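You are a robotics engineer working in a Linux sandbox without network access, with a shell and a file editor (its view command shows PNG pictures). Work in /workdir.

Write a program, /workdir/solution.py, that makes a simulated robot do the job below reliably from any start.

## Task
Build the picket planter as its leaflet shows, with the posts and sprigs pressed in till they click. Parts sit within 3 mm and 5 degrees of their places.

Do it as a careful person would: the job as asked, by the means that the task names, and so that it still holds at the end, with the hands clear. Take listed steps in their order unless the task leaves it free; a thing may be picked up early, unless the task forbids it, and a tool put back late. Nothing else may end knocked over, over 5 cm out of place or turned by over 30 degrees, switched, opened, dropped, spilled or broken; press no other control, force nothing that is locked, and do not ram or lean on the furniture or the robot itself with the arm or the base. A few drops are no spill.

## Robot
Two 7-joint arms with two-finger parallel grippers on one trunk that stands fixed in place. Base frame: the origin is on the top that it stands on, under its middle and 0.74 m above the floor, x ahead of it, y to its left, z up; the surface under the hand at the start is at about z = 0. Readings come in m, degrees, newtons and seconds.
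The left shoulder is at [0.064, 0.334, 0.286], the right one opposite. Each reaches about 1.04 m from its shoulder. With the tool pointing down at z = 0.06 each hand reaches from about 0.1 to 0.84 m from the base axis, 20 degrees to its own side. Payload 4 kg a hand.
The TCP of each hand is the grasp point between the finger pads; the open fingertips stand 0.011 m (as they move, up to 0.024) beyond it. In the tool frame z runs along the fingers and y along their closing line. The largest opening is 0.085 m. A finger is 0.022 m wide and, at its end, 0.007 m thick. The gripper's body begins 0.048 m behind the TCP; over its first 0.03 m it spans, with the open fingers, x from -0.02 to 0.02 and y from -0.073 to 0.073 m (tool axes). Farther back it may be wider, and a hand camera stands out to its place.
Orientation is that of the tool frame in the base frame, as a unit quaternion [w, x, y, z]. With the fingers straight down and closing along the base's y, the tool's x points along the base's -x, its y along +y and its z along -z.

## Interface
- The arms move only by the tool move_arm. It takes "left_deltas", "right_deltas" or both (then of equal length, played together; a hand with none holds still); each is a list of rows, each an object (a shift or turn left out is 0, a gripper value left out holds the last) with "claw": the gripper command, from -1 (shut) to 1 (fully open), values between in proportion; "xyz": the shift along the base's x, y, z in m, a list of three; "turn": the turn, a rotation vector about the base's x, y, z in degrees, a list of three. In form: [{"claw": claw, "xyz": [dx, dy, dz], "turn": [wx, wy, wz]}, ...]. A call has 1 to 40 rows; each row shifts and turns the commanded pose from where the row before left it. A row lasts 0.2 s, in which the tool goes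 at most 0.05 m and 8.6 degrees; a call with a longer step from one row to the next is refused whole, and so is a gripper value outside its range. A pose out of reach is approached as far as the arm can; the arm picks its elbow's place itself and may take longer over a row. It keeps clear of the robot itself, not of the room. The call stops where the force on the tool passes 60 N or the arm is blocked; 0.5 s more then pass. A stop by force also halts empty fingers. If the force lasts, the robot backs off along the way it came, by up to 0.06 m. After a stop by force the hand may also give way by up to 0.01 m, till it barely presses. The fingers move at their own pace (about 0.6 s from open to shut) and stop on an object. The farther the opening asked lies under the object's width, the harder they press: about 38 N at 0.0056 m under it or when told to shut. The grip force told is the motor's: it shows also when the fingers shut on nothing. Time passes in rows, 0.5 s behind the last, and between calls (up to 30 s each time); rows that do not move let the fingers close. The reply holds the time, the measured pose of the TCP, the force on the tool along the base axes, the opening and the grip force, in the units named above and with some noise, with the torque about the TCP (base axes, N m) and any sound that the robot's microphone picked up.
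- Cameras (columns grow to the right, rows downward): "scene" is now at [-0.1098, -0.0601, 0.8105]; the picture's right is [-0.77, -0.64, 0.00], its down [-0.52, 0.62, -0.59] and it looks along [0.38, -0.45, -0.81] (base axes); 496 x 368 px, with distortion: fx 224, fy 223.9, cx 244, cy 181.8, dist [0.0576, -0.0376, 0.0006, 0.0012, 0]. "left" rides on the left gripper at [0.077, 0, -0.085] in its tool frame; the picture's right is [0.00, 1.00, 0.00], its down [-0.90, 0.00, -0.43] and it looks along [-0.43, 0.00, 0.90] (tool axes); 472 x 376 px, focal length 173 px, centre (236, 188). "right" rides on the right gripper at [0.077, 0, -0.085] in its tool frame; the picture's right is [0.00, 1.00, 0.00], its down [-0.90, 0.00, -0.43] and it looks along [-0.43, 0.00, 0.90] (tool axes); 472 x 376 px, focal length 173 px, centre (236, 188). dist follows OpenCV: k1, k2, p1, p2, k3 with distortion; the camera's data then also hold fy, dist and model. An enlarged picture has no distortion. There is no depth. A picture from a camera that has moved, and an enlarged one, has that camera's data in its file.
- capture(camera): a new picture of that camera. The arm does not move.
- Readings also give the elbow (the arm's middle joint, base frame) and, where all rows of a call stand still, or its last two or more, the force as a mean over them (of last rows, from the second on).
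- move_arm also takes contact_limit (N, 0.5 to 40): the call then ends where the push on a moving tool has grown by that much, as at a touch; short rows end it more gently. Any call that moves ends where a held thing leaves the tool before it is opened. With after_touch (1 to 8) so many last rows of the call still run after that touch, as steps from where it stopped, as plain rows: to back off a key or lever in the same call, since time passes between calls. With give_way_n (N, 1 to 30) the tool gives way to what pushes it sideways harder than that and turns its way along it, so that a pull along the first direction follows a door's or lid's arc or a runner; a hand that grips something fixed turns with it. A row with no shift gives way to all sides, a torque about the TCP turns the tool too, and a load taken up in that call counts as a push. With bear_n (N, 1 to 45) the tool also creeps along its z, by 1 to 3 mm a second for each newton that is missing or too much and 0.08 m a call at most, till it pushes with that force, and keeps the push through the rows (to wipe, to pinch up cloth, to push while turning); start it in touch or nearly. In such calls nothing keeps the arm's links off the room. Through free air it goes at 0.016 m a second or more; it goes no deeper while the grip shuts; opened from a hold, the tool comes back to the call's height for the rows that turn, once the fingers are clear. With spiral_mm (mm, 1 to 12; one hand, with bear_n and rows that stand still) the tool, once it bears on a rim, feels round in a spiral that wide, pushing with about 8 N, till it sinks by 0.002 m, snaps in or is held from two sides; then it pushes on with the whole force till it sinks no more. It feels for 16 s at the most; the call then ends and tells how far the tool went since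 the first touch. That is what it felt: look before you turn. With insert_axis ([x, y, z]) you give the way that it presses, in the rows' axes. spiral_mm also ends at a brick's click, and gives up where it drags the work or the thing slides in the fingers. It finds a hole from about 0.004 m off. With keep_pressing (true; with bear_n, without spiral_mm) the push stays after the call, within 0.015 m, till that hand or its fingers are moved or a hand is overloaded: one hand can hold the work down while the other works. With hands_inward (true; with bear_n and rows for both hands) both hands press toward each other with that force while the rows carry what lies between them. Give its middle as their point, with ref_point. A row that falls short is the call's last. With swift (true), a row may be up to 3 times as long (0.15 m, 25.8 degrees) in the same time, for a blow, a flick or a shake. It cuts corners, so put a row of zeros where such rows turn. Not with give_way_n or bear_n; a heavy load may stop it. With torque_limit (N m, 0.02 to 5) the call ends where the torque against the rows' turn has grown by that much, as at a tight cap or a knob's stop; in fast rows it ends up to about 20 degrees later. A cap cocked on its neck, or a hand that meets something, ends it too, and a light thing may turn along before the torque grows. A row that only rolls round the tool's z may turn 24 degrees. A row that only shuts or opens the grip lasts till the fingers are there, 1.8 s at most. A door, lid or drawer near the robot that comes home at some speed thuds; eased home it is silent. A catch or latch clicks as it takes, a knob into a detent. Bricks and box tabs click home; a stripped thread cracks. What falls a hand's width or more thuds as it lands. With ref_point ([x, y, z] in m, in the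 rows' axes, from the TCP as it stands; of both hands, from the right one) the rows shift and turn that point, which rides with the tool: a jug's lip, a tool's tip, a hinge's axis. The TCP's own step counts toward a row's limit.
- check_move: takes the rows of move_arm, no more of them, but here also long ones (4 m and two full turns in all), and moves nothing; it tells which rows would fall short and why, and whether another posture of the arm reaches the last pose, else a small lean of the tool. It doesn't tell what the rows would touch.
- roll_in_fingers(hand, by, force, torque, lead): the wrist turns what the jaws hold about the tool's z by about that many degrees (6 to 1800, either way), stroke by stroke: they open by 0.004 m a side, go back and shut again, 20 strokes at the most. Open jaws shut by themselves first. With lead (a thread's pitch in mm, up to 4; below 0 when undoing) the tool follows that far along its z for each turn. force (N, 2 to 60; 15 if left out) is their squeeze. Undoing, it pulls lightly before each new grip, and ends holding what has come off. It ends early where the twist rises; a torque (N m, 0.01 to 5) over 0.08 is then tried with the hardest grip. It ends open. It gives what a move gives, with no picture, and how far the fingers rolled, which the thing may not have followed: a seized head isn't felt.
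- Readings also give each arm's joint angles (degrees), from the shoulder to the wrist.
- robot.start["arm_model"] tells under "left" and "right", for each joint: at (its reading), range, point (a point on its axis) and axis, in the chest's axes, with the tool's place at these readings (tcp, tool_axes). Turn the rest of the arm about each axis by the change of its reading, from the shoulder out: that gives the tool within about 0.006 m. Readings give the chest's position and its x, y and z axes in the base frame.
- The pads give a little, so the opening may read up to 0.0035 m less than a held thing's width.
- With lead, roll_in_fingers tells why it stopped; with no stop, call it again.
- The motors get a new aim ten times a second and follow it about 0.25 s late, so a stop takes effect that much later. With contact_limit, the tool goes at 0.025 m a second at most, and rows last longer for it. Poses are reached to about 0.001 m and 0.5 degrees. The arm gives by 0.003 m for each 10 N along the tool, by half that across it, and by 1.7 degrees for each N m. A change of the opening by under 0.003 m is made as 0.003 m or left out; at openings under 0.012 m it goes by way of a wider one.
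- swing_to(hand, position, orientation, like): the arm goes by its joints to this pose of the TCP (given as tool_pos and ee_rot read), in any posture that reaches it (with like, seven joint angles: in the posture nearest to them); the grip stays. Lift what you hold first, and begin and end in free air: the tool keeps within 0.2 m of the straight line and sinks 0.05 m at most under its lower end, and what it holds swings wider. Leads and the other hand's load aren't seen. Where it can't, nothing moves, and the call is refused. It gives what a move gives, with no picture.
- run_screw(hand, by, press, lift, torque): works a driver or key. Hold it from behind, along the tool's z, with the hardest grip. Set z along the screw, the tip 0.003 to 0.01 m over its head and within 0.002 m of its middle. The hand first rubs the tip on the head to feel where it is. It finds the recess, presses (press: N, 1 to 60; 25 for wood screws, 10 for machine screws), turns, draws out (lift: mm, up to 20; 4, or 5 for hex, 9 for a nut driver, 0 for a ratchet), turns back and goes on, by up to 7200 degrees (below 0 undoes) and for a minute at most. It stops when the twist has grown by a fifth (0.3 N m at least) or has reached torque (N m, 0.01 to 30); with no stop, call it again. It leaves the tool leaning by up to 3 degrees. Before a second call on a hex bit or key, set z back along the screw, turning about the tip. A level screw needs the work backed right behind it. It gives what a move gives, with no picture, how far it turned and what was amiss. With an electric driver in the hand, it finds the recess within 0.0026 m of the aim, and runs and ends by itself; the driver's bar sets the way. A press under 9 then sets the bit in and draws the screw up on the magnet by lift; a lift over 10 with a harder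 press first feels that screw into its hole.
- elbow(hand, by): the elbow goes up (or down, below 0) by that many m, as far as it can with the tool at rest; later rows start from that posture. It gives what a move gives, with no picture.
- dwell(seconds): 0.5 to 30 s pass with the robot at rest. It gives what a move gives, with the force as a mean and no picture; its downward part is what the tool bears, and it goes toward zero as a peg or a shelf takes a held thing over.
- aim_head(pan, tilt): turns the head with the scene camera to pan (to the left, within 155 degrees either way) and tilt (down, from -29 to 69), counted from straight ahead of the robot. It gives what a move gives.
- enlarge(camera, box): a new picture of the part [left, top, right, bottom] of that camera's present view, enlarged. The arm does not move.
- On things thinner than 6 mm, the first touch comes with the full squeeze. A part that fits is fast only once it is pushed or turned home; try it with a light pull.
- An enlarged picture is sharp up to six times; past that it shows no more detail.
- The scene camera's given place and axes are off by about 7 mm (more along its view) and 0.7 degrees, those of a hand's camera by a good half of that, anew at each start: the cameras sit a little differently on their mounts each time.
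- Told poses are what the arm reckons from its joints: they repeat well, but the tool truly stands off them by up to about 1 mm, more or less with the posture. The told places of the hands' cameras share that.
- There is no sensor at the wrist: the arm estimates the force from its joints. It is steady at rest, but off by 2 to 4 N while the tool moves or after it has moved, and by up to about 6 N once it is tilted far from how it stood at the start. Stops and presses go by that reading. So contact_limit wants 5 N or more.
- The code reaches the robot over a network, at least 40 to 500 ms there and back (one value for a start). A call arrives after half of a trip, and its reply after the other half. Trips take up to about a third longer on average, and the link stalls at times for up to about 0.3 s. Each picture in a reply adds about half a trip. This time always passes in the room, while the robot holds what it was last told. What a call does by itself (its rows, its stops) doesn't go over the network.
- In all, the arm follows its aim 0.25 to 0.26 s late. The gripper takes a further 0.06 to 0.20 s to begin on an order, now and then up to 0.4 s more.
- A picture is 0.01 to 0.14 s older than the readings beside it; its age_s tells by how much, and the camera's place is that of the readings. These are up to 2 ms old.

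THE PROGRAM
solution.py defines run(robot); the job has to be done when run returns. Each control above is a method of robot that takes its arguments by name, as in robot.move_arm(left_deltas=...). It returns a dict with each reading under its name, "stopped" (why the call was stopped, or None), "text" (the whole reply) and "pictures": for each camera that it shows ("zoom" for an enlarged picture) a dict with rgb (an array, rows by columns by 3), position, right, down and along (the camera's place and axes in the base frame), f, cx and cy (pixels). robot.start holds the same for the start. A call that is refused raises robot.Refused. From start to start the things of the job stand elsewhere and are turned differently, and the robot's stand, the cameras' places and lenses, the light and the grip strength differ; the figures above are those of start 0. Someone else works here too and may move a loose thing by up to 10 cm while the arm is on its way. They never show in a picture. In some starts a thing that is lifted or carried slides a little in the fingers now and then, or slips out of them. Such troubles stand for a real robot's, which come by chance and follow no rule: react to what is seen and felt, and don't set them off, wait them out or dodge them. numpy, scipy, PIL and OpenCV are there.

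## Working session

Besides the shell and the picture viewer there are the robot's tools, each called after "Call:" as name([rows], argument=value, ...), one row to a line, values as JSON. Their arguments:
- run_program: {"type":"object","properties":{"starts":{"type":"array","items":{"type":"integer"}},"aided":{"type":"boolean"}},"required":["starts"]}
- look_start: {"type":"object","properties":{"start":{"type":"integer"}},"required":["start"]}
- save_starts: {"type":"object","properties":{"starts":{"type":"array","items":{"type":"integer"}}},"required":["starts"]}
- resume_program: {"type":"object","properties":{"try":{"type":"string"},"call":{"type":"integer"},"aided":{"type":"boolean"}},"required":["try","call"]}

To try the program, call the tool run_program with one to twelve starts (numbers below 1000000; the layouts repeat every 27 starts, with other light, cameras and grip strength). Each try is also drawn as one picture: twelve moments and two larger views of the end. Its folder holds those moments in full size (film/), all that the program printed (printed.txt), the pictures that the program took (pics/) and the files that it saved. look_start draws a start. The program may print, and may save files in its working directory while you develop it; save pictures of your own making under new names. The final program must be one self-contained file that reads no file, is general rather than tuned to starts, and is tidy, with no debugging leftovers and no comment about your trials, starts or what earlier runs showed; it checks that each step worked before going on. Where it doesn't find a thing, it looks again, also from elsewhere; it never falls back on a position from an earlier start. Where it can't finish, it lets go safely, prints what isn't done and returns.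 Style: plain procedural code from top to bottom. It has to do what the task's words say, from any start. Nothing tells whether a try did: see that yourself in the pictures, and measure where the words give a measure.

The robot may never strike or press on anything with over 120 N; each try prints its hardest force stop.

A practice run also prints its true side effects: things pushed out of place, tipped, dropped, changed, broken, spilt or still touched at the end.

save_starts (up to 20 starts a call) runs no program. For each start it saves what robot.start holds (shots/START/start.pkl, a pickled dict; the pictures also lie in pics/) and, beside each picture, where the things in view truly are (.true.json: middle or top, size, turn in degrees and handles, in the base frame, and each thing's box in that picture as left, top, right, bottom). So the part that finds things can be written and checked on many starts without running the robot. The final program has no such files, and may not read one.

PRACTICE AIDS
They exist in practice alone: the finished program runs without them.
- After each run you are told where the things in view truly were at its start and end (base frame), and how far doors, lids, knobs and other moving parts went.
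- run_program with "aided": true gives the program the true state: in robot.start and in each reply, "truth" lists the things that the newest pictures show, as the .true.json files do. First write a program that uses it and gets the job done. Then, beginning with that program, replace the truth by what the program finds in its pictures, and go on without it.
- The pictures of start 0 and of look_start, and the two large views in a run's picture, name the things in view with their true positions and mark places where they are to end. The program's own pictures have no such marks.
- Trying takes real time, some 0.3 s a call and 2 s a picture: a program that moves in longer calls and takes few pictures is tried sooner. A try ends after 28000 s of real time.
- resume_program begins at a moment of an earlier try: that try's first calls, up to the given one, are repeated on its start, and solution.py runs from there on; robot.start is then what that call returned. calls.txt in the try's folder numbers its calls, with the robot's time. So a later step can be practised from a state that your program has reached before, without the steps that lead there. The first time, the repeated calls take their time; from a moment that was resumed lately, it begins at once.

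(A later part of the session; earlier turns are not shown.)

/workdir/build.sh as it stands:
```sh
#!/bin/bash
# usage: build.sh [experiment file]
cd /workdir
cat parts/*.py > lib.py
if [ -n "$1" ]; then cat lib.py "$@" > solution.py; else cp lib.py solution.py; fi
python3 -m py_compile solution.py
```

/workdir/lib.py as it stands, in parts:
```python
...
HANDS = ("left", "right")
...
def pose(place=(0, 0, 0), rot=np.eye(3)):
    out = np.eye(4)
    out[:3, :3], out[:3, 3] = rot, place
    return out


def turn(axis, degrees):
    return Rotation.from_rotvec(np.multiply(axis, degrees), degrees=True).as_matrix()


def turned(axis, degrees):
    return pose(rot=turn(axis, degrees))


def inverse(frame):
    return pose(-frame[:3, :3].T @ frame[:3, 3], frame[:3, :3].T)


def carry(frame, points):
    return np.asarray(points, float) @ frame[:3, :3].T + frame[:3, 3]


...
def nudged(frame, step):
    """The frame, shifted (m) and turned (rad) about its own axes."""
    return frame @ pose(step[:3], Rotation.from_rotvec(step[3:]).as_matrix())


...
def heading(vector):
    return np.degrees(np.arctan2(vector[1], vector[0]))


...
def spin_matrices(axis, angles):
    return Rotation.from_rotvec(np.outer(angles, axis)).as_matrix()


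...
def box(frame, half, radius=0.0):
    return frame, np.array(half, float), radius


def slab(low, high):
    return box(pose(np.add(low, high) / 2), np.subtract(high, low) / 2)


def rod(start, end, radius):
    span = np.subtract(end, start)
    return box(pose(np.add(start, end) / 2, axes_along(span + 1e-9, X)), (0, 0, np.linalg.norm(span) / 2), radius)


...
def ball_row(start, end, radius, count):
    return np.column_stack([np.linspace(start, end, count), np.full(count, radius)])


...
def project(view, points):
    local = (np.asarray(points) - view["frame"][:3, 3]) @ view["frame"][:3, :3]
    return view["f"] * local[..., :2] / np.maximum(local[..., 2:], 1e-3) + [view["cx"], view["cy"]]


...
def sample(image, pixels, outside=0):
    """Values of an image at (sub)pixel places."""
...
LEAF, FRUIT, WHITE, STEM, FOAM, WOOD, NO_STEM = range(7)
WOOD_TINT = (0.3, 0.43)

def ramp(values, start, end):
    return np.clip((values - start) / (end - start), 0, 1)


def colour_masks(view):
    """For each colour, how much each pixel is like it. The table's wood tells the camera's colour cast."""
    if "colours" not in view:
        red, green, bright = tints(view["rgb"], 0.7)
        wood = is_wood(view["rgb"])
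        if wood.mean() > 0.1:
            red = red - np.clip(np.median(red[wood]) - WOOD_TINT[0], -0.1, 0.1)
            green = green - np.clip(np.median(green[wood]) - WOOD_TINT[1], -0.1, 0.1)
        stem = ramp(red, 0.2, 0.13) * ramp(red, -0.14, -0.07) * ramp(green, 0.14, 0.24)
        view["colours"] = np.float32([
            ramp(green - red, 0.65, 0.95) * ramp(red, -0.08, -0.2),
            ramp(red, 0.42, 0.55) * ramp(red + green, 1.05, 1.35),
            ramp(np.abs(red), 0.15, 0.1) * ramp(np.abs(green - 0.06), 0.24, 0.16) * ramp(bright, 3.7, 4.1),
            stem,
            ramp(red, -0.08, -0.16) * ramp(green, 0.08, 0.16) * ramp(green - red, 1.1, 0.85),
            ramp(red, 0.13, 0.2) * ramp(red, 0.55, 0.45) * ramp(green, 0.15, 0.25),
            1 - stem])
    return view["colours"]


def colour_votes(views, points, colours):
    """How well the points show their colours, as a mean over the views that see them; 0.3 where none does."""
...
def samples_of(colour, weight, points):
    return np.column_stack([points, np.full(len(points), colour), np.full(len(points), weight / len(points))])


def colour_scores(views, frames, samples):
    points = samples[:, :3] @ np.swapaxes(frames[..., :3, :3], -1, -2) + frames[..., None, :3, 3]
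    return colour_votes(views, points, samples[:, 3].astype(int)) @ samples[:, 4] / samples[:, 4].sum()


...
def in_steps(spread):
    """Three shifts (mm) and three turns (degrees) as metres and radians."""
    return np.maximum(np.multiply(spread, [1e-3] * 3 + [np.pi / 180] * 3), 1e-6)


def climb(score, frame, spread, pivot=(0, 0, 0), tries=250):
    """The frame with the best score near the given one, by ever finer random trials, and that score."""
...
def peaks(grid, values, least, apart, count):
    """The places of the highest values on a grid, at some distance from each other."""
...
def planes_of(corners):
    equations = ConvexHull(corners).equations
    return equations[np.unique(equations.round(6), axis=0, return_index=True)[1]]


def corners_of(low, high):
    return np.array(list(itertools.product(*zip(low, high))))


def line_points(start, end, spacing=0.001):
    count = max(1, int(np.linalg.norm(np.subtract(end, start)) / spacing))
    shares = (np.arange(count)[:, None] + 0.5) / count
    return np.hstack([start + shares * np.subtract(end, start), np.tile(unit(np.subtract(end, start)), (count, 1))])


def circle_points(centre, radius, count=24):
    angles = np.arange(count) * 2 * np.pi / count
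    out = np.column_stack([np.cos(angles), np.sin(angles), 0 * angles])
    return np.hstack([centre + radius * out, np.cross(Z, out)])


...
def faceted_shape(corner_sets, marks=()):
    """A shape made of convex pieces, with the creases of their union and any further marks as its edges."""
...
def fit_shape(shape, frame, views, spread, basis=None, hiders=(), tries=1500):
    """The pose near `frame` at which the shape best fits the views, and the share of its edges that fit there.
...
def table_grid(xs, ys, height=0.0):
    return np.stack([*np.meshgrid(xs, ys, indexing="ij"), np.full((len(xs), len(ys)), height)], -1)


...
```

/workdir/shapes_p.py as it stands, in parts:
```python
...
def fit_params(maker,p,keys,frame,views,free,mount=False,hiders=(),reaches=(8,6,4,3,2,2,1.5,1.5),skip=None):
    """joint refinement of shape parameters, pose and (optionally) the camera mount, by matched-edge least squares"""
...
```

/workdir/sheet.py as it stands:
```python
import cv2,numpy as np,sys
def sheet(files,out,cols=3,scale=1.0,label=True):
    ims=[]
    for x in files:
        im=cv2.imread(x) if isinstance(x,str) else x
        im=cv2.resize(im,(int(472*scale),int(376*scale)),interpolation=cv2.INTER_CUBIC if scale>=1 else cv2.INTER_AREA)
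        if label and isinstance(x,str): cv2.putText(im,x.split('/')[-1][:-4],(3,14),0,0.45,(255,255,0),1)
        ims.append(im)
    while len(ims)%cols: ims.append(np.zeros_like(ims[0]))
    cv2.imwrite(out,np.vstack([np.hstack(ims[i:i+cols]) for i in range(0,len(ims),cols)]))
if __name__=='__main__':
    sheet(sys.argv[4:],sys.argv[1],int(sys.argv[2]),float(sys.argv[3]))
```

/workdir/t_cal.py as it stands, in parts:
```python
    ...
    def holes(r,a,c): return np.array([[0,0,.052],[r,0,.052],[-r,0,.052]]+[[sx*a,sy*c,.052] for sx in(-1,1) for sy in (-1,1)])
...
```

View /workdir/v/a.png

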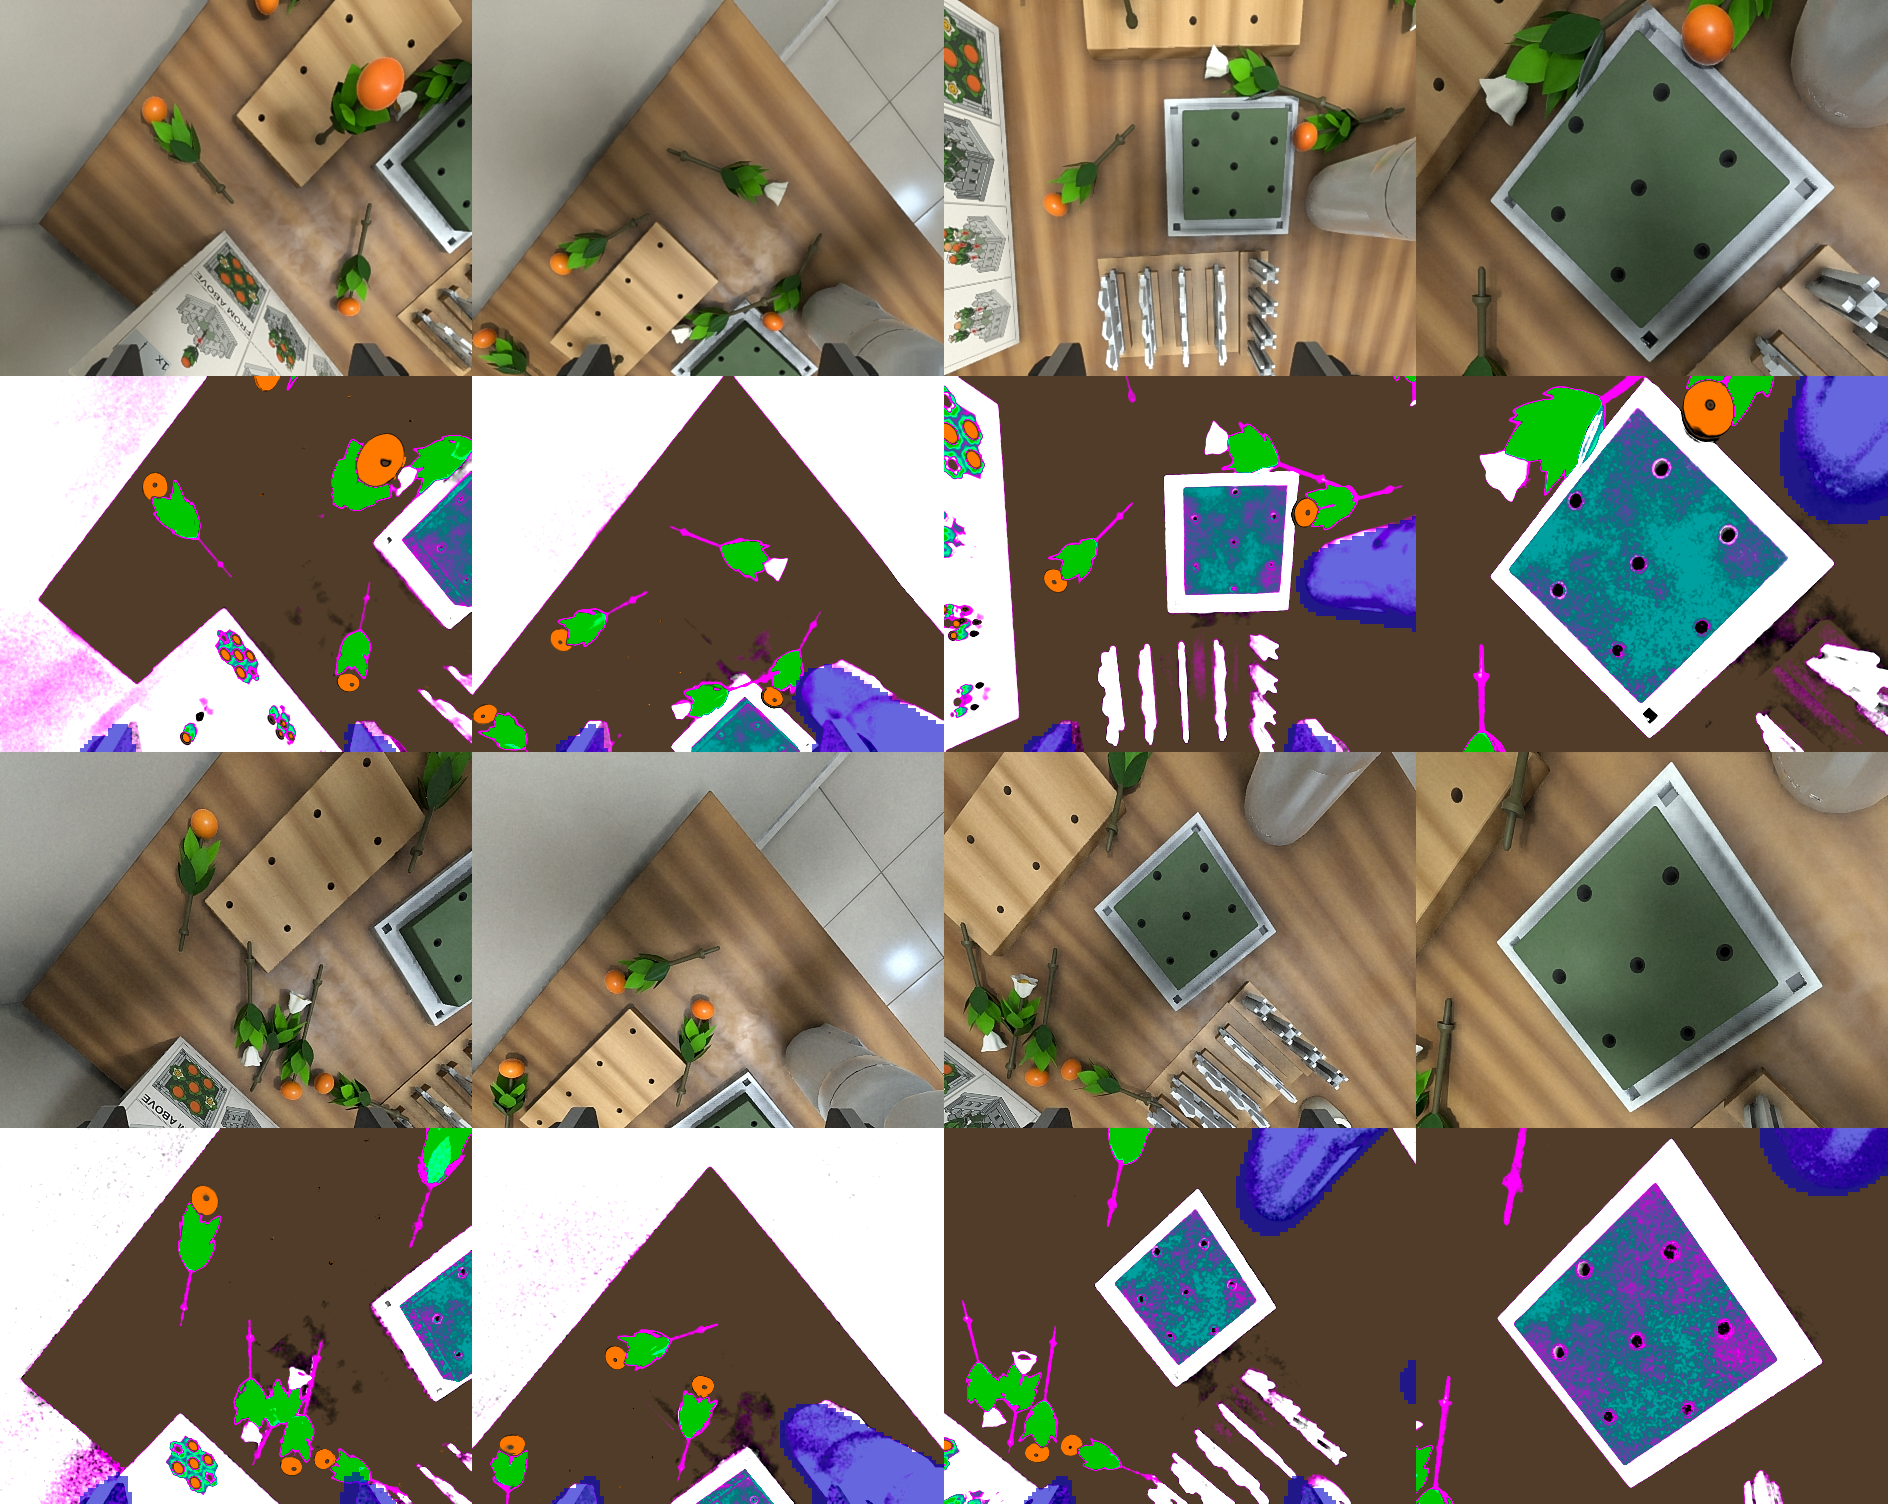

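```bash
cd /workdir && python3 - <<'EOF'
s=open('/workdir/parts/42_colour.py').read()
old=s[s.index('        stem = ramp('):s.index('            1 - stem])')]
new='''        stem = ramp(red, 0.13, 0.06) * ramp(red, -0.16, -0.1) * ramp(green, 0.1, 0.19)
        view["colours"] = np.float32([
            ramp(green - red, 0.6, 0.9) * ramp(red, -0.12, -0.22),
            ramp(red, 0.36, 0.48) * ramp(red + green, 0.9, 1.2),
            ramp(np.abs(red + 0.01), 0.12, 0.08) * ramp(np.abs(green), 0.22, 0.14) * ramp(bright, 3.7, 4.1),
            stem,
            ramp(red, -0.08, -0.13) * ramp(green, 0.03, 0.1) * ramp(green - red, 0.9, 0.65),
            ramp(red, 0.06, 0.13) * ramp(red, 0.48, 0.38) * ramp(green, 0.06, 0.16),
'''
s=s.replace(old,new).replace("(0.3, 0.43)","(0.23, 0.34)")
open('/workdir/parts/42_colour.py','w').write(s)
EOF
cat > parts/46_shapes.py <<'EOF'


# ---------------------------------------------------------------- the kit
# Each part's frame has its origin at the foot and z along its length; the base's x runs through two ring holes.

PLATE_TOP, FOAM_TOP, CORNER, RING = 0.019, 0.052, 0.072, 0.054
HOLES = [np.zeros(3)] + [RING * turn(Z, a) @ X for a in range(0, 360, 60)]
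POST_PEG, SPRIG_PEG = 0.014, 0.021
SPRIG_LEAVES = {"tall": 0.107, "blossom": 0.079, "short": 0.069}
HEAD = 0.076


def square(half, z, x=0.0, y=0.0):
    return np.array([(x + a * half, y + b * half, z) for a, b in ((-1, -1), (1, -1), (1, 1), (-1, 1))])


def outline(corners):
    return np.vstack([line_points(a, b) for a, b in zip(corners, np.roll(corners, 1, 0))])


def base_shape():
    marks = [circle_points(hole + FOAM_TOP * Z, 0.0047) for hole in HOLES]
    marks += [outline(square(0.005, PLATE_TOP, x, y)) for x, y, _ in square(CORNER, 0)]
    return faceted_shape([corners_of((-0.084, -0.084, 0), (0.084, 0.084, PLATE_TOP)),
                          corners_of((-0.062, -0.062, PLATE_TOP), (0.062, 0.062, FOAM_TOP))], marks)


def post_shape():
    rib = np.vstack([corners_of((0.00315, 0.00315, POST_PEG), (0.009, 0.009, 0.093)), square(0.00177, 0.097, 0.00723, 0.00723)])
    core = np.vstack([square(0.0045, POST_PEG), square(0.0045, 0.097), [[0, 0, 0.103]]])
    peg = np.vstack([square(0.003, 0), square(0.0047, 0.002), square(0.0047, POST_PEG)])
    return faceted_shape([core, peg] + [rib @ turn(Z, a) for a in range(0, 360, 90)])


def panel_shape():
    pieces = [corners_of((-length, -thickness, low), (length, thickness, high))
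              for low, high in ((0.003, 0.0204), (0.051, 0.0685)) for length, thickness in ((0.062, 0.004), (0.0665, 0.0023))]
    for x in (-0.04, 0, 0.04):
        pieces.append(np.vstack([corners_of((x - 0.0125, -0.0023, 0), (x + 0.0125, 0.0023, 0.0865)),
                                 [[x, -0.0023, 0.098], [x, 0.0023, 0.098]]]))
    return faceted_shape(pieces)


def drum(rows, sides=10):
    return np.vstack([circle_points(z * Z, radius, sides)[:, :3] for radius, z in rows])


def sprig_shape(kind):
    leaves, head = SPRIG_LEAVES[kind], SPRIG_LEAVES[kind] + HEAD
    stem = [(0.0011, 0), (0.0026, 0.003), (0.0026, SPRIG_PEG), (0.0068, SPRIG_PEG), (0.0068, 0.0255), (0.0032, 0.0305), (0.0028, leaves)]
    turned_rows = [line_points((*a, 0), (*b, 0), 0.0006)[:, :2] for a, b in zip(stem, stem[1:]) if a[1] != b[1]]
    if kind == "blossom":
        crown = line_points((0.0035, head - 0.013, 0), (0.0095, head - 0.006, 0), 0.0006)[:, :2]
        crown = np.vstack([crown, line_points((0.0095, head - 0.006, 0), (0.0145, head + 0.01, 0), 0.0006)[:, :2]])
    else:
        angles = np.radians(np.arange(-78, 90, 3))
        crown = np.column_stack([0.0158 * np.cos(angles), head + 0.014 * np.sin(angles)])
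    rings = [circle_points(z * Z, radius, 36) for radius, z in (stem[0], stem[3])]
    solid = [stem[:3], stem[3:6], stem[5:], [(0.003, leaves), (0.017, leaves + 0.022), (0.021, leaves + 0.055)], crown[::4]]
    return {"pieces": [planes_of(drum(np.multiply(rows, [0.92, 1]))) for rows in solid], "edges": np.vstack(rings),
            "turned": turned_rows + [crown]}


def along_z(heights, radius=0.0):
    """Points on the z axis at these heights, or four around it at each."""
    return np.array([turn(Z, a) @ [radius, 0, z] for z in heights for a in range(0, 360 if radius else 1, 90)])


def sprig_model(kind):
    leaves, head = SPRIG_LEAVES[kind], SPRIG_LEAVES[kind] + HEAD
    samples = [samples_of(STEM, 1.2, along_z(np.linspace(0.004, leaves - 0.005, 12))),
               samples_of(STEM, 0.3, along_z([0.024], 0.0035)), samples_of(NO_STEM, 0.15, along_z([-0.007, -0.012])),
               samples_of(LEAF, 0.6, along_z(leaves + np.array([0.01, 0.02, 0.03]))),
               samples_of(LEAF, 0.6, along_z(leaves + np.array([0.028, 0.043]), 0.011)),
               samples_of(WHITE if kind == "blossom" else FRUIT, 1.2, np.vstack([along_z([head + 0.002], 0.009), along_z([head + 0.008])]))]
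    balls = [ball_row(0.004 * Z, leaves * Z, 0.0045, 11), ball_row(0.024 * Z, 0.024 * Z, 0.007, 1)] \
        + [ball_row((leaves + z) * Z, (leaves + z) * Z, r, 1) for z, r in ((0.014, 0.012), (0.031, 0.02), (0.047, 0.024), (HEAD, 0.016))]
    balls = np.vstack(balls)
    solids = [rod(0.002 * Z, leaves * Z, 0.003)] + [box(pose(b[:3]), (0, 0, 0), b[3]) for b in balls[-5:]]
    return {"shape": sprig_shape(kind), "samples": np.vstack(samples), "balls": balls, "solids": solids,
            "turns": range(0, 360, 15), "middle": (leaves + 0.035) * Z}


def post_model():
    return {"shape": post_shape(), "samples": samples_of(WHITE, 1, along_z(np.linspace(0.03, 0.095, 5), 0.004)),
            "balls": np.vstack([ball_row(0.024 * Z, 0.092 * Z, 0.0115, 7), ball_row(0.005 * Z, 0.01 * Z, 0.005, 2)]),
            "solids": [slab((-0.009, -0.009, POST_PEG), (0.009, 0.009, 0.1)), rod(0.005 * Z, 0.1 * Z, 0.004)],
            "turns": range(0, 360, 90), "middle": 0.055 * Z}


def panel_model():
    spots = [(x, 0, z) for x in (-0.04, 0, 0.04) for z in (0.035, 0.06, 0.08, 0.092)] + [(x, 0, 0.06) for x in (-0.06, -0.02, 0.02, 0.06)]
    balls = [ball_row((-0.06, 0, z), (0.06, 0, z), 0.007, 7) for z in (0.007, 0.033, 0.061)] + [ball_row((-0.042, 0, 0.088), (0.042, 0, 0.088), 0.009, 5)]
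    return {"shape": panel_shape(), "samples": samples_of(WHITE, 1, spots), "balls": np.vstack(balls),
            "solids": [slab((-0.0665, -0.004, 0), (0.0665, 0.004, 0.0685)), slab((-0.0525, -0.0023, 0), (0.0525, 0.0023, 0.095))],
            "turns": (0, 180), "middle": 0.05 * Z}


def base_model():
    foam = np.vstack([square(half, FOAM_TOP) @ turn(Z, a) for half, a in ((0.018, 0), (0.056, 0), (0.022, 45))])
    rim = np.vstack([outline(square(0.079, PLATE_TOP))[::26, :3]])
    return {"shape": base_shape(), "samples": np.vstack([samples_of(FOAM, 1, foam), samples_of(WHITE, 1, rim)]),
            "solids": [slab((-0.084, -0.084, 0), (0.084, 0.084, PLATE_TOP)), slab((-0.062, -0.062, 0), (0.062, 0.062, FOAM_TOP))]}


MODELS = {"base": base_model(), "post": post_model(), "panel": panel_model(), **{kind: sprig_model(kind) for kind in SPRIG_LEAVES}}


def part_balls(kind):
    return MODELS[kind]["balls"]
EOF
cat > parts/52_find.py <<'EOF'


def work_grid(job, step, height):
    return table_grid(np.arange(-0.1, 0.66, step), np.arange(job["edge"] - 0.02, job["edge"] + 0.82, step), height)


def best_frames(views, frames, samples, count):
    scores = np.concatenate([colour_scores(views, chunk, samples) for chunk in np.array_split(frames, len(frames) // 2000 + 1)])
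    return frames[np.argsort(-scores)[:count]]


def flat_frames(places, yaws):
    return np.array([pose(place, rot) for rot in spin_matrices(Z, np.radians(yaws)) for place in places])


def find_base(job, views):
    """The base's frame, or None."""
    grid, base = work_grid(job, 0.005, FOAM_TOP), MODELS["base"]
    foam = ndimage.uniform_filter(colour_votes(views, grid, FOAM), 21)
    fits = []
    for place in peaks(grid, foam, 0.4, 0.1, 2):
        frame = best_frames(views, flat_frames([place * [1, 1, 0]], range(0, 90, 5)), base["samples"], 1)[0]
        frame, _ = climb(lambda frames: colour_scores(views, frames, base["samples"]), frame, (20, 20, 0, 0, 0, 12))
        near = sorted(views, key=lambda view: -colour_scores([view], frame, base["samples"]))[:3]
        fits += [fit_shape(base["shape"], frame @ turned(Z, a), near, (8, 8, 3, 0, 0, 4)) for a in (0, 90)]
    frame, share = max(fits, key=lambda fit: fit[1], default=(None, 0))
    return levelled(frame) if share > 0.25 else None


def levelled(frame, height=0.0):
    return pose([*frame[:2, 3], height], turn(Z, heading(frame[:3, 0])))


def pose_error(frame, other):
    """Shift (m) and turn (rad) from one frame to another, in the first one's axes."""
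    between = inverse(frame) @ other
    return np.concatenate([between[:3, 3], Rotation.from_matrix(between[:3, :3]).as_rotvec()])


def calibrate(job, views):
    """Works out from views of the base how the hands' cameras truly sit, and where the base is."""
    sightings = []
    for view in views:
        frame, _ = fit_shape(MODELS["base"]["shape"], job["base"], [view], (12, 12, 6, 1, 1, 3))
        frame, share = fit_shape(MODELS["base"]["shape"], frame, [view], (3, 3, 3, 1.5, 1.5, 1), tries=100)
        if share > 0.5:
            sightings.append((view, inverse(view["frame"]) @ frame))

    def unpack(values):
        mounts = {hand: nudged(np.eye(4), values[3 + 6 * k:9 + 6 * k]) for k, hand in enumerate(HANDS)}
        return nudged(job["base"], np.array([values[0], values[1], 0, 0, 0, values[2]])), mounts

    def misses(values):
        base, mounts = unpack(values)
        errors = [pose_error(base, view["told"] @ mounts[view["camera"]] @ seen) / in_steps((0.5, 0.5, 0.5, 0.2, 0.2, 0.15))
                  for view, seen in sightings]
        return np.concatenate(errors + [values[3:] / np.tile(in_steps((3, 3, 3, 0.4, 0.4, 0.4)), 2)])

    solution = least_squares(misses, np.zeros(15), x_scale=1e-3)
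    job["base"], mounts = unpack(solution.x)
    job["mount_error"].update(mounts)
    return sightings, solution.fun
EOF
./build.sh; cat > t_base.py <<'EOF'
from lib import *
import pickle,glob,sys,time
np.set_printoptions(precision=2,suppress=True,linewidth=170)
for f in sorted(glob.glob('runs/01[34]_start*/views.pkl')):
    D=pickle.load(open(f,'rb')); t=time.time()
    job={'edge':D['edge'],'mount_error':{}}
    job['base']=b0=find_base(job,D['survey']); t1=time.time()
    T=[t for t in D['truth'] if 'base' in t['name']][0]
    s,r=calibrate(job,D['right']+D['left'])
    print(f[5:-10],(b0[:2,3]-T['centre'][:2])*1000,(job['base'][:2,3]-T['centre'][:2])*1000,round((heading(job['base'][:3,0])-T['yaw']+90)%180-90,2),len(s),np.sqrt((r[:-12].reshape(-1,6)**2).mean(0)),*[pose_error(np.eye(4),job['mount_error'][h])/in_steps([1]*6) for h in HANDS],round(t1-t,1),round(time.time()-t1,1))
    for k in('survey','left','right'):
        for v in D[k]:
            v['frame']=v['told']@job['mount_error'][v['camera']]
            for key in('colours','slopes','edge_distance'): v.pop(key,None)
    D['job']=job; pickle.dump(D,open('v/D%s.pkl'%f[14:-10],'wb'))
EOF
python3 t_base.py
```

```text
013_start0 [ 0.3  -5.88] [-0.76  0.13] -0.5 6 [0.49 0.21 0.45 0.57 0.7  0.17] [-3.02  3.16 -6.89 -0.1   0.18  0.08] [ 2.25  3.49 -2.28 -0.43 -0.   -0.1 ] 0.8 1.7
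013_start1 [ 2.94 -1.58] [1.3  0.29] 0.08 6 [0.35 1.24 0.46 0.67 0.63 0.15] [-1.84  2.15 -5.66  0.24  0.65 -0.09] [ 4.29 -1.15 -1.83 -0.19 -0.07 -0.24] 0.8 1.7
013_start2 [-1.69 11.13] [0.26 2.64] 0.04 5 [1.54 1.37 0.72 0.48 0.43 0.32] [ 0.7  -2.84 -4.45 -0.    0.07 -0.02] [ -3.91   1.1  -11.34   0.44  -0.5   -0.06] 0.8 1.7
013_start3 [2.79 0.79] [-0.92 -0.95] 0.37 6 [0.47 1.03 0.36 0.37 0.5  0.13] [-0.36  3.76 -1.04  0.08  0.02 -0.15] [ 3.94 -1.54 -4.99  0.08 -0.19  0.13] 0.7 1.7
014_start13 [-0.45  0.55] [0.8  0.81] 0.24 6 [0.4  0.75 0.6  0.56 0.85 0.24] [ 1.61 -1.96 -0.64 -0.09 -0.13  0.5 ] [ 0.23 -0.15 -1.45 -0.18 -0.21  0.15] 0.8 1.6
014_start19 [-1.16 -3.97] [-0.49 -1.2 ] 0.8 6 [0.81 1.18 0.36 0.94 1.11 0.28] [-2.61  0.82  2.63 -0.43  0.16 -0.09] [-1.35  2.64 -0.73 -0.17 -0.38  0.17] 0.8 1.7
014_start21 [-5.25 -1.99] [-0.62  0.54] -0.49 6 [0.88 0.72 0.32 0.31 0.27 0.13] [-1.4  -0.27 -2.56 -0.02 -0.01 -0.13] [-1.12 -0.05  8.35 -0.38 -0.22 -0.01] 0.8 1.8
014_start23 [ 4.91 -2.41] [0.44 0.91] -0.01 6 [1.12 0.97 0.47 0.75 0.54 0.27] [-0.31 -2.3  -2.01 -0.21  0.04 -0.29] [ 4.82 -2.37 -0.56 -0.19  0.03 -0.03] 0.8 1.7
014_start26 [-1.29 -2.91] [-0.87 -0.33] -0.08 6 [0.37 1.4  0.33 0.31 0.62 0.19] [-0.21 -1.51  0.53  0.29 -0.06  0.12] [ 2.84  2.7  -0.85 -0.06 -0.19 -0.22] 0.8 1.7
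014_start6 [-0.42 -3.53] [1.14 0.21] 0.37 6 [1.13 0.9  0.38 0.49 0.4  0.14] [-0.82  3.03 -2.71 -0.07  0.09  0.14] [ 0.79  1.37  3.43 -0.08 -0.04 -0.45] 0.8 1.7
014_start7 [-6.73 -2.03] [-0.33  0.97] -0.08 6 [1.51 0.97 0.53 0.55 0.93 0.23] [-1.23  2.39  6.93 -0.25 -0.04 -0.01] [ 6.37 -2.71 -5.07 -0.22  0.07 -0.09] 0.7 1.7
014_start9 [-1.69  0.79] [-0.06  0.24] 0.8 6 [0.28 0.17 0.51 0.54 0.96 0.31] [-1.71  1.62  3.53 -0.24 -0.11 -0.02] [-0.09 -2.86 -4.26 -0.35  0.29 -0.25] 0.8 1.6
```

```bash
cd /workdir && sed -i 's/\[view\], (12, 12, 6, 1, 1, 3))/[view], (14, 14, 14, 1, 1, 3))/' parts/52_find.py && ./build.sh && python3 t_base.py | sed -n '3p;7p' && cat > t_dim.py <<'EOF'
from shapes_p import *
import shapes_p,pickle
np.set_printoptions(precision=2,suppress=True,linewidth=170)
for s in (0,3,9,26):
    D=pickle.load(open(f'v/D{s}.pkl','rb'))
    for v in D['left']+D['right']:
        F,_=fit_shape(MODELS['base']['shape'],D['job']['base'],[v],(2,2,2,.5,.5,.5),tries=100); v['frame']=D['job']['base']@inverse(F)@v['frame']
    p=dict(top=.052,ring=.054,hr=.0047,corner=.072,sock=.005,plate=.019,foam=.062)
    fit_params(shapes_p.base_shape,p,['ring','hr','corner','sock','plate','foam','top'],D['job']['base'],D['right']+D['left'],[0,1,2,5],reaches=(3,2,2,1.5,1.5))
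def ortho(views,F,xs,ys,z):
    g=carry(F,table_grid(xs,ys,z)); o=[]
    for v in views:
        im=sample(v['rgb'],project(v,g))[:,:,::-1].copy()
        for a in np.arange(-0.3,0.31,0.02):
            i=int(round((a-xs[0])/(xs[1]-xs[0]))); j=int(round((a-ys[0])/(ys[1]-ys[0])))
            cv2.line(im,(0,i),(8,i),(255,255,0)); cv2.line(im,(j,0),(j,8),(255,255,0))
            if round(a*50)%2==0: cv2.putText(im,str(round(a*1000)),(9,i+3),0,0.35,(255,255,0)); cv2.putText(im,str(round(a*1000)),(j-8,19),0,0.35,(255,255,0))
        o.append(im)
    return np.hstack(o)
D=pickle.load(open('v/D3.pkl','rb'))
F=pose([0.327,-0.127,0],turn(Z,5))
xs=np.arange(-0.16,0.16,0.0007); ys=np.arange(-0.12,0.26,0.0007)
V=[D['survey'][i] for i in(0,4,5)]
cv2.imwrite('v/a.png',np.vstack([ortho(V,F,xs,ys,z) for z in (0.004,0.02,0.1)]))
EOF
python3 t_dim.py
```

```text
013_start2 [-1.69 11.13] [0.26 2.64] 0.04 5 [1.54 1.37 0.72 0.49 0.44 0.32] [ 0.7  -2.85 -4.45 -0.    0.07 -0.02] [ -3.92   1.1  -11.34   0.44  -0.5   -0.07] 0.7 1.5
014_start21 [-5.25 -1.99] [-0.62  0.54] -0.49 6 [0.88 0.72 0.32 0.31 0.27 0.13] [-1.41 -0.27 -2.56 -0.02 -0.01 -0.13] [-1.12 -0.05  8.36 -0.37 -0.22 -0.01] 0.7 1.5
{'top': np.float64(50.4), 'ring': np.float64(54.26), 'hr': np.float64(4.66), 'corner': np.float64(71.9), 'sock': np.float64(4.93), 'plate': np.float64(17.7), 'foam': np.float64(61.85)} n 4155 med 0.18 pose [ 219.3 -367.8    1.5] [91.49  0.    0.  ]
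{'top': np.float64(50.3), 'ring': np.float64(54.19), 'hr': np.float64(4.61), 'corner': np.float64(71.79), 'sock': np.float64(4.83), 'plate': np.float64(17.47), 'foam': np.float64(61.69)} n 4102 med 0.17 pose [ 247.1 -341.9    1.7] [90.36  0.    0.  ]
{'top': np.float64(50.98), 'ring': np.float64(54.29), 'hr': np.float64(4.58), 'corner': np.float64(71.83), 'sock': np.float64(4.85), 'plate': np.float64(18.53), 'foam': np.float64(61.81)} n 4117 med 0.17 pose [ 240.9 -114.7    0.7] [88.79  0.    0.  ]
{'top': np.float64(50.66), 'ring': np.float64(54.31), 'hr': np.float64(4.54), 'corner': np.float64(71.79), 'sock': np.float64(4.81), 'plate': np.float64(18.41), 'foam': np.float64(61.8)} n 4260 med 0.17 pose [ 274.1 -319.3    0.9] [95.92  0.    0.  ]
```

View /workdir/v/a.png

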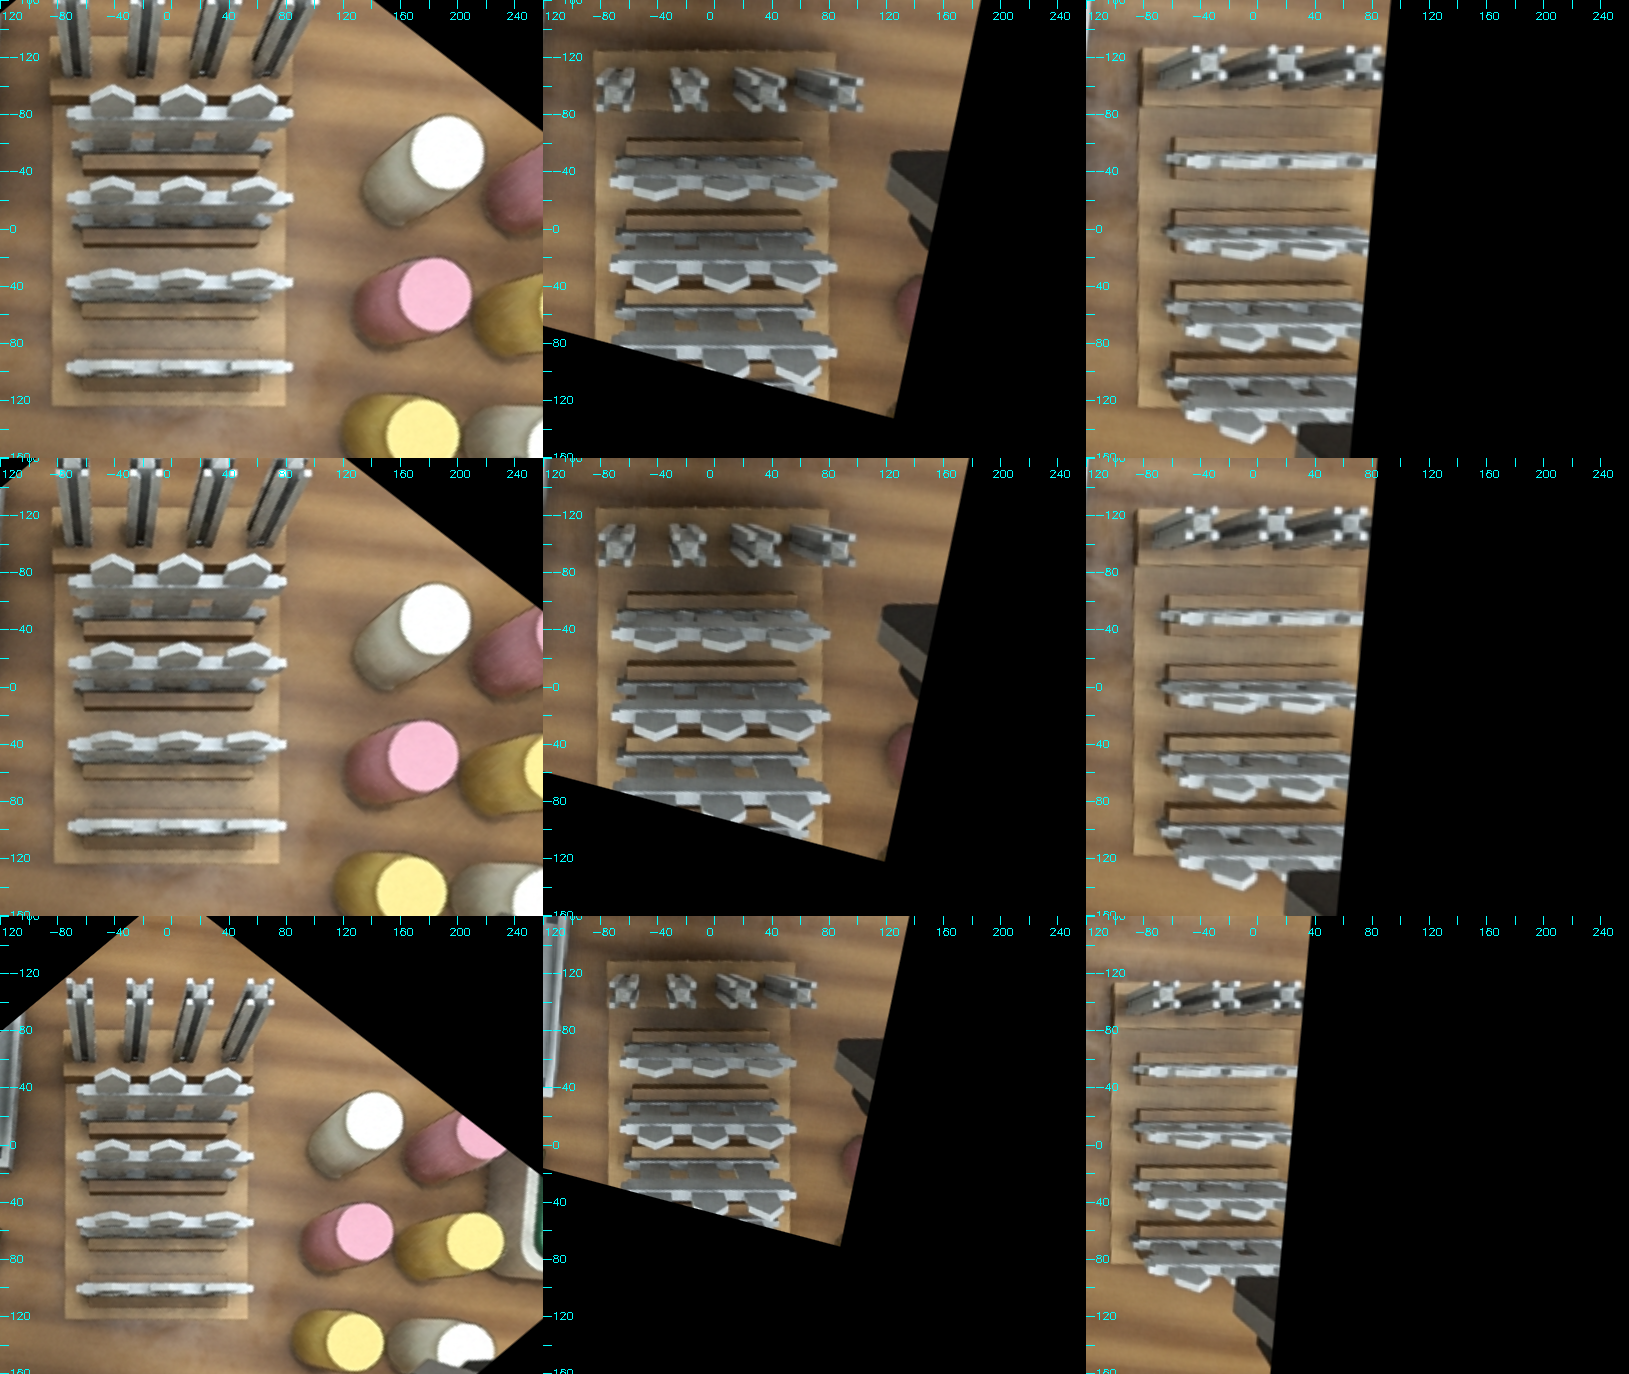

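```bash
cd /workdir && cat > t_dim2.py <<'EOF'
from lib import *
import pickle
from sheet import sheet
def ortho(views,F,xs,ys,z):
    g=carry(F,table_grid(xs,ys,z)); o=[]
    for v in views:
        im=sample(v['rgb'],project(v,g))[:,:,::-1].copy()
        for a in np.arange(-1,1,0.02):
            i=int(round((a-xs[0])/(xs[1]-xs[0]))); j=int(round((a-ys[0])/(ys[1]-ys[0])))
            cv2.line(im,(0,i),(8,i),(255,255,0)); cv2.line(im,(j,0),(j,8),(255,255,0))
            if round(a*50)%2==0: cv2.putText(im,str(round(a*1000)),(9,i+3),0,0.35,(255,255,0)); cv2.putText(im,str(round(a*1000)),(j-8,19),0,0.35,(255,255,0))
        o.append(im)
    return np.hstack(o)
D=pickle.load(open('v/D0.pkl','rb'))
xs=np.arange(0.1,0.44,0.0007); ys=np.arange(-0.66,-0.45,0.0007)
V=[D['survey'][i] for i in(1,2,3)]
a=np.hstack([ortho(V,np.eye(4),xs,ys,z) for z in (0.028,0.0)])
xs=np.arange(0.45,0.78,0.001); ys=np.arange(-0.78,0.12,0.001)
b=ortho(D['survey'][:2],np.eye(4),xs,ys,0)
W=max(a.shape[1],b.shape[1])
c=np.hstack([cv2.resize(cv2.imread(f'shots/{s}/pics/000_scene.png'),(600,445)) for s in (7,13,3)])
cv2.imwrite('v/a.png',np.vstack([np.pad(x,((0,0),(0,W-x.shape[1]),(0,0))) for x in(a,b,c)]))
EOF
python3 t_dim2.py
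```

```text
(no output)
```

View /workdir/v/a.png

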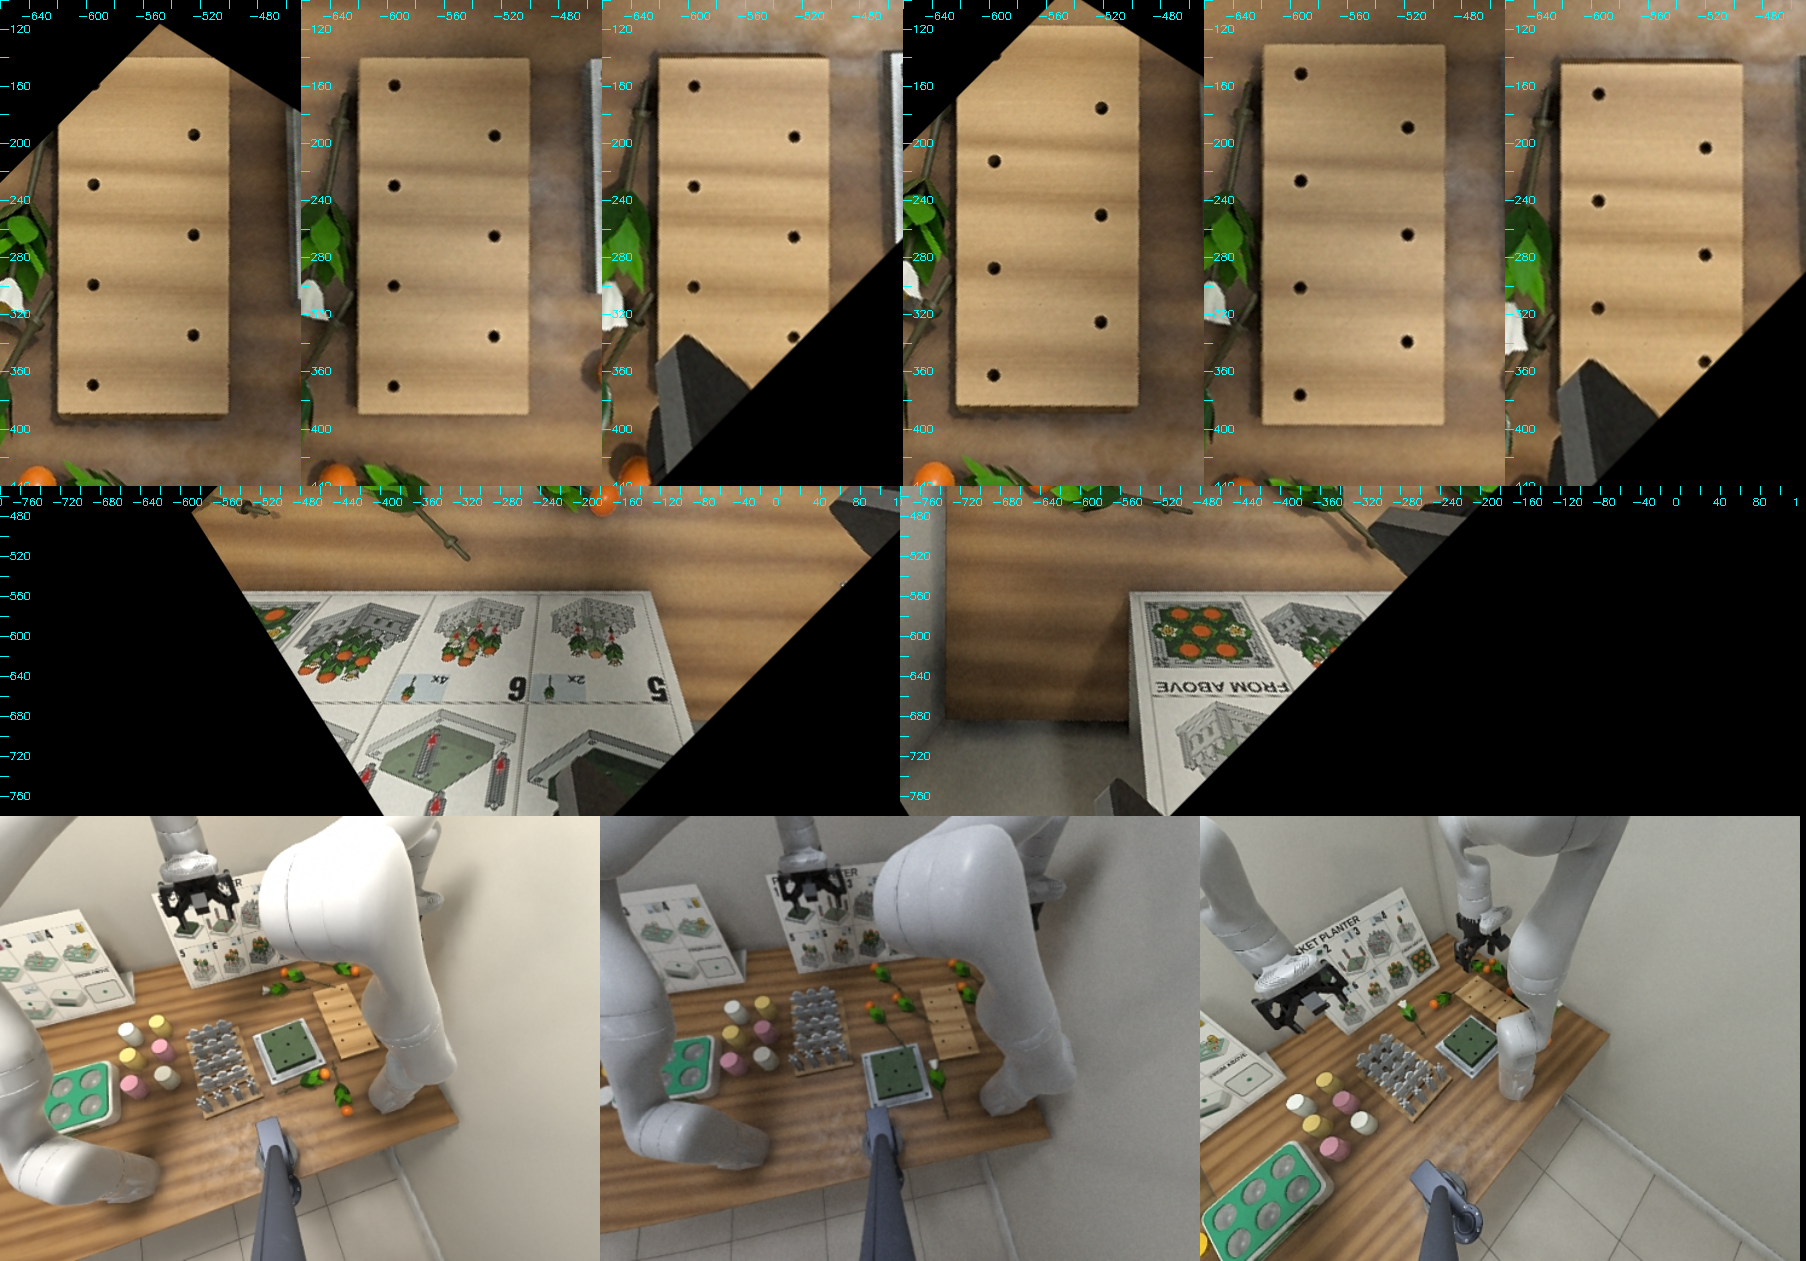

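```bash
cd /workdir && cat > t_dim3.py <<'EOF'
from lib import *
import pickle
exec(open('t_dim2.py').read().split('D=pickle')[0])
rows=[]
for z,xs in ((0,np.arange(-0.12,0.1,0.001)),(-0.74,np.arange(-0.5,-0.28,0.001))):
  r=[]
  for s in (0,2,6,9,13,19,21,26):
    D=pickle.load(open(f'v/D{s}.pkl','rb')); e=D['edge']
    r.append(ortho([D['survey'][3]],pose([0,e,0]),xs,np.arange(-0.13,0.09,0.001),z))
  rows.append(np.hstack(r))
r=[]
for s in (0,2,6,9,13,19,21,26):
    D=pickle.load(open(f'v/D{s}.pkl','rb')); e=D['edge']
    r.append(ortho([D['survey'][1]],pose([0,e,0]),np.arange(0.52,0.82,0.001),np.arange(-0.08,0.36,0.002)[:220],0))
rows.append(np.hstack(r))
cv2.imwrite('v/a.png',np.vstack(rows))
EOF
python3 t_dim3.py
```

```text
(no output)
```

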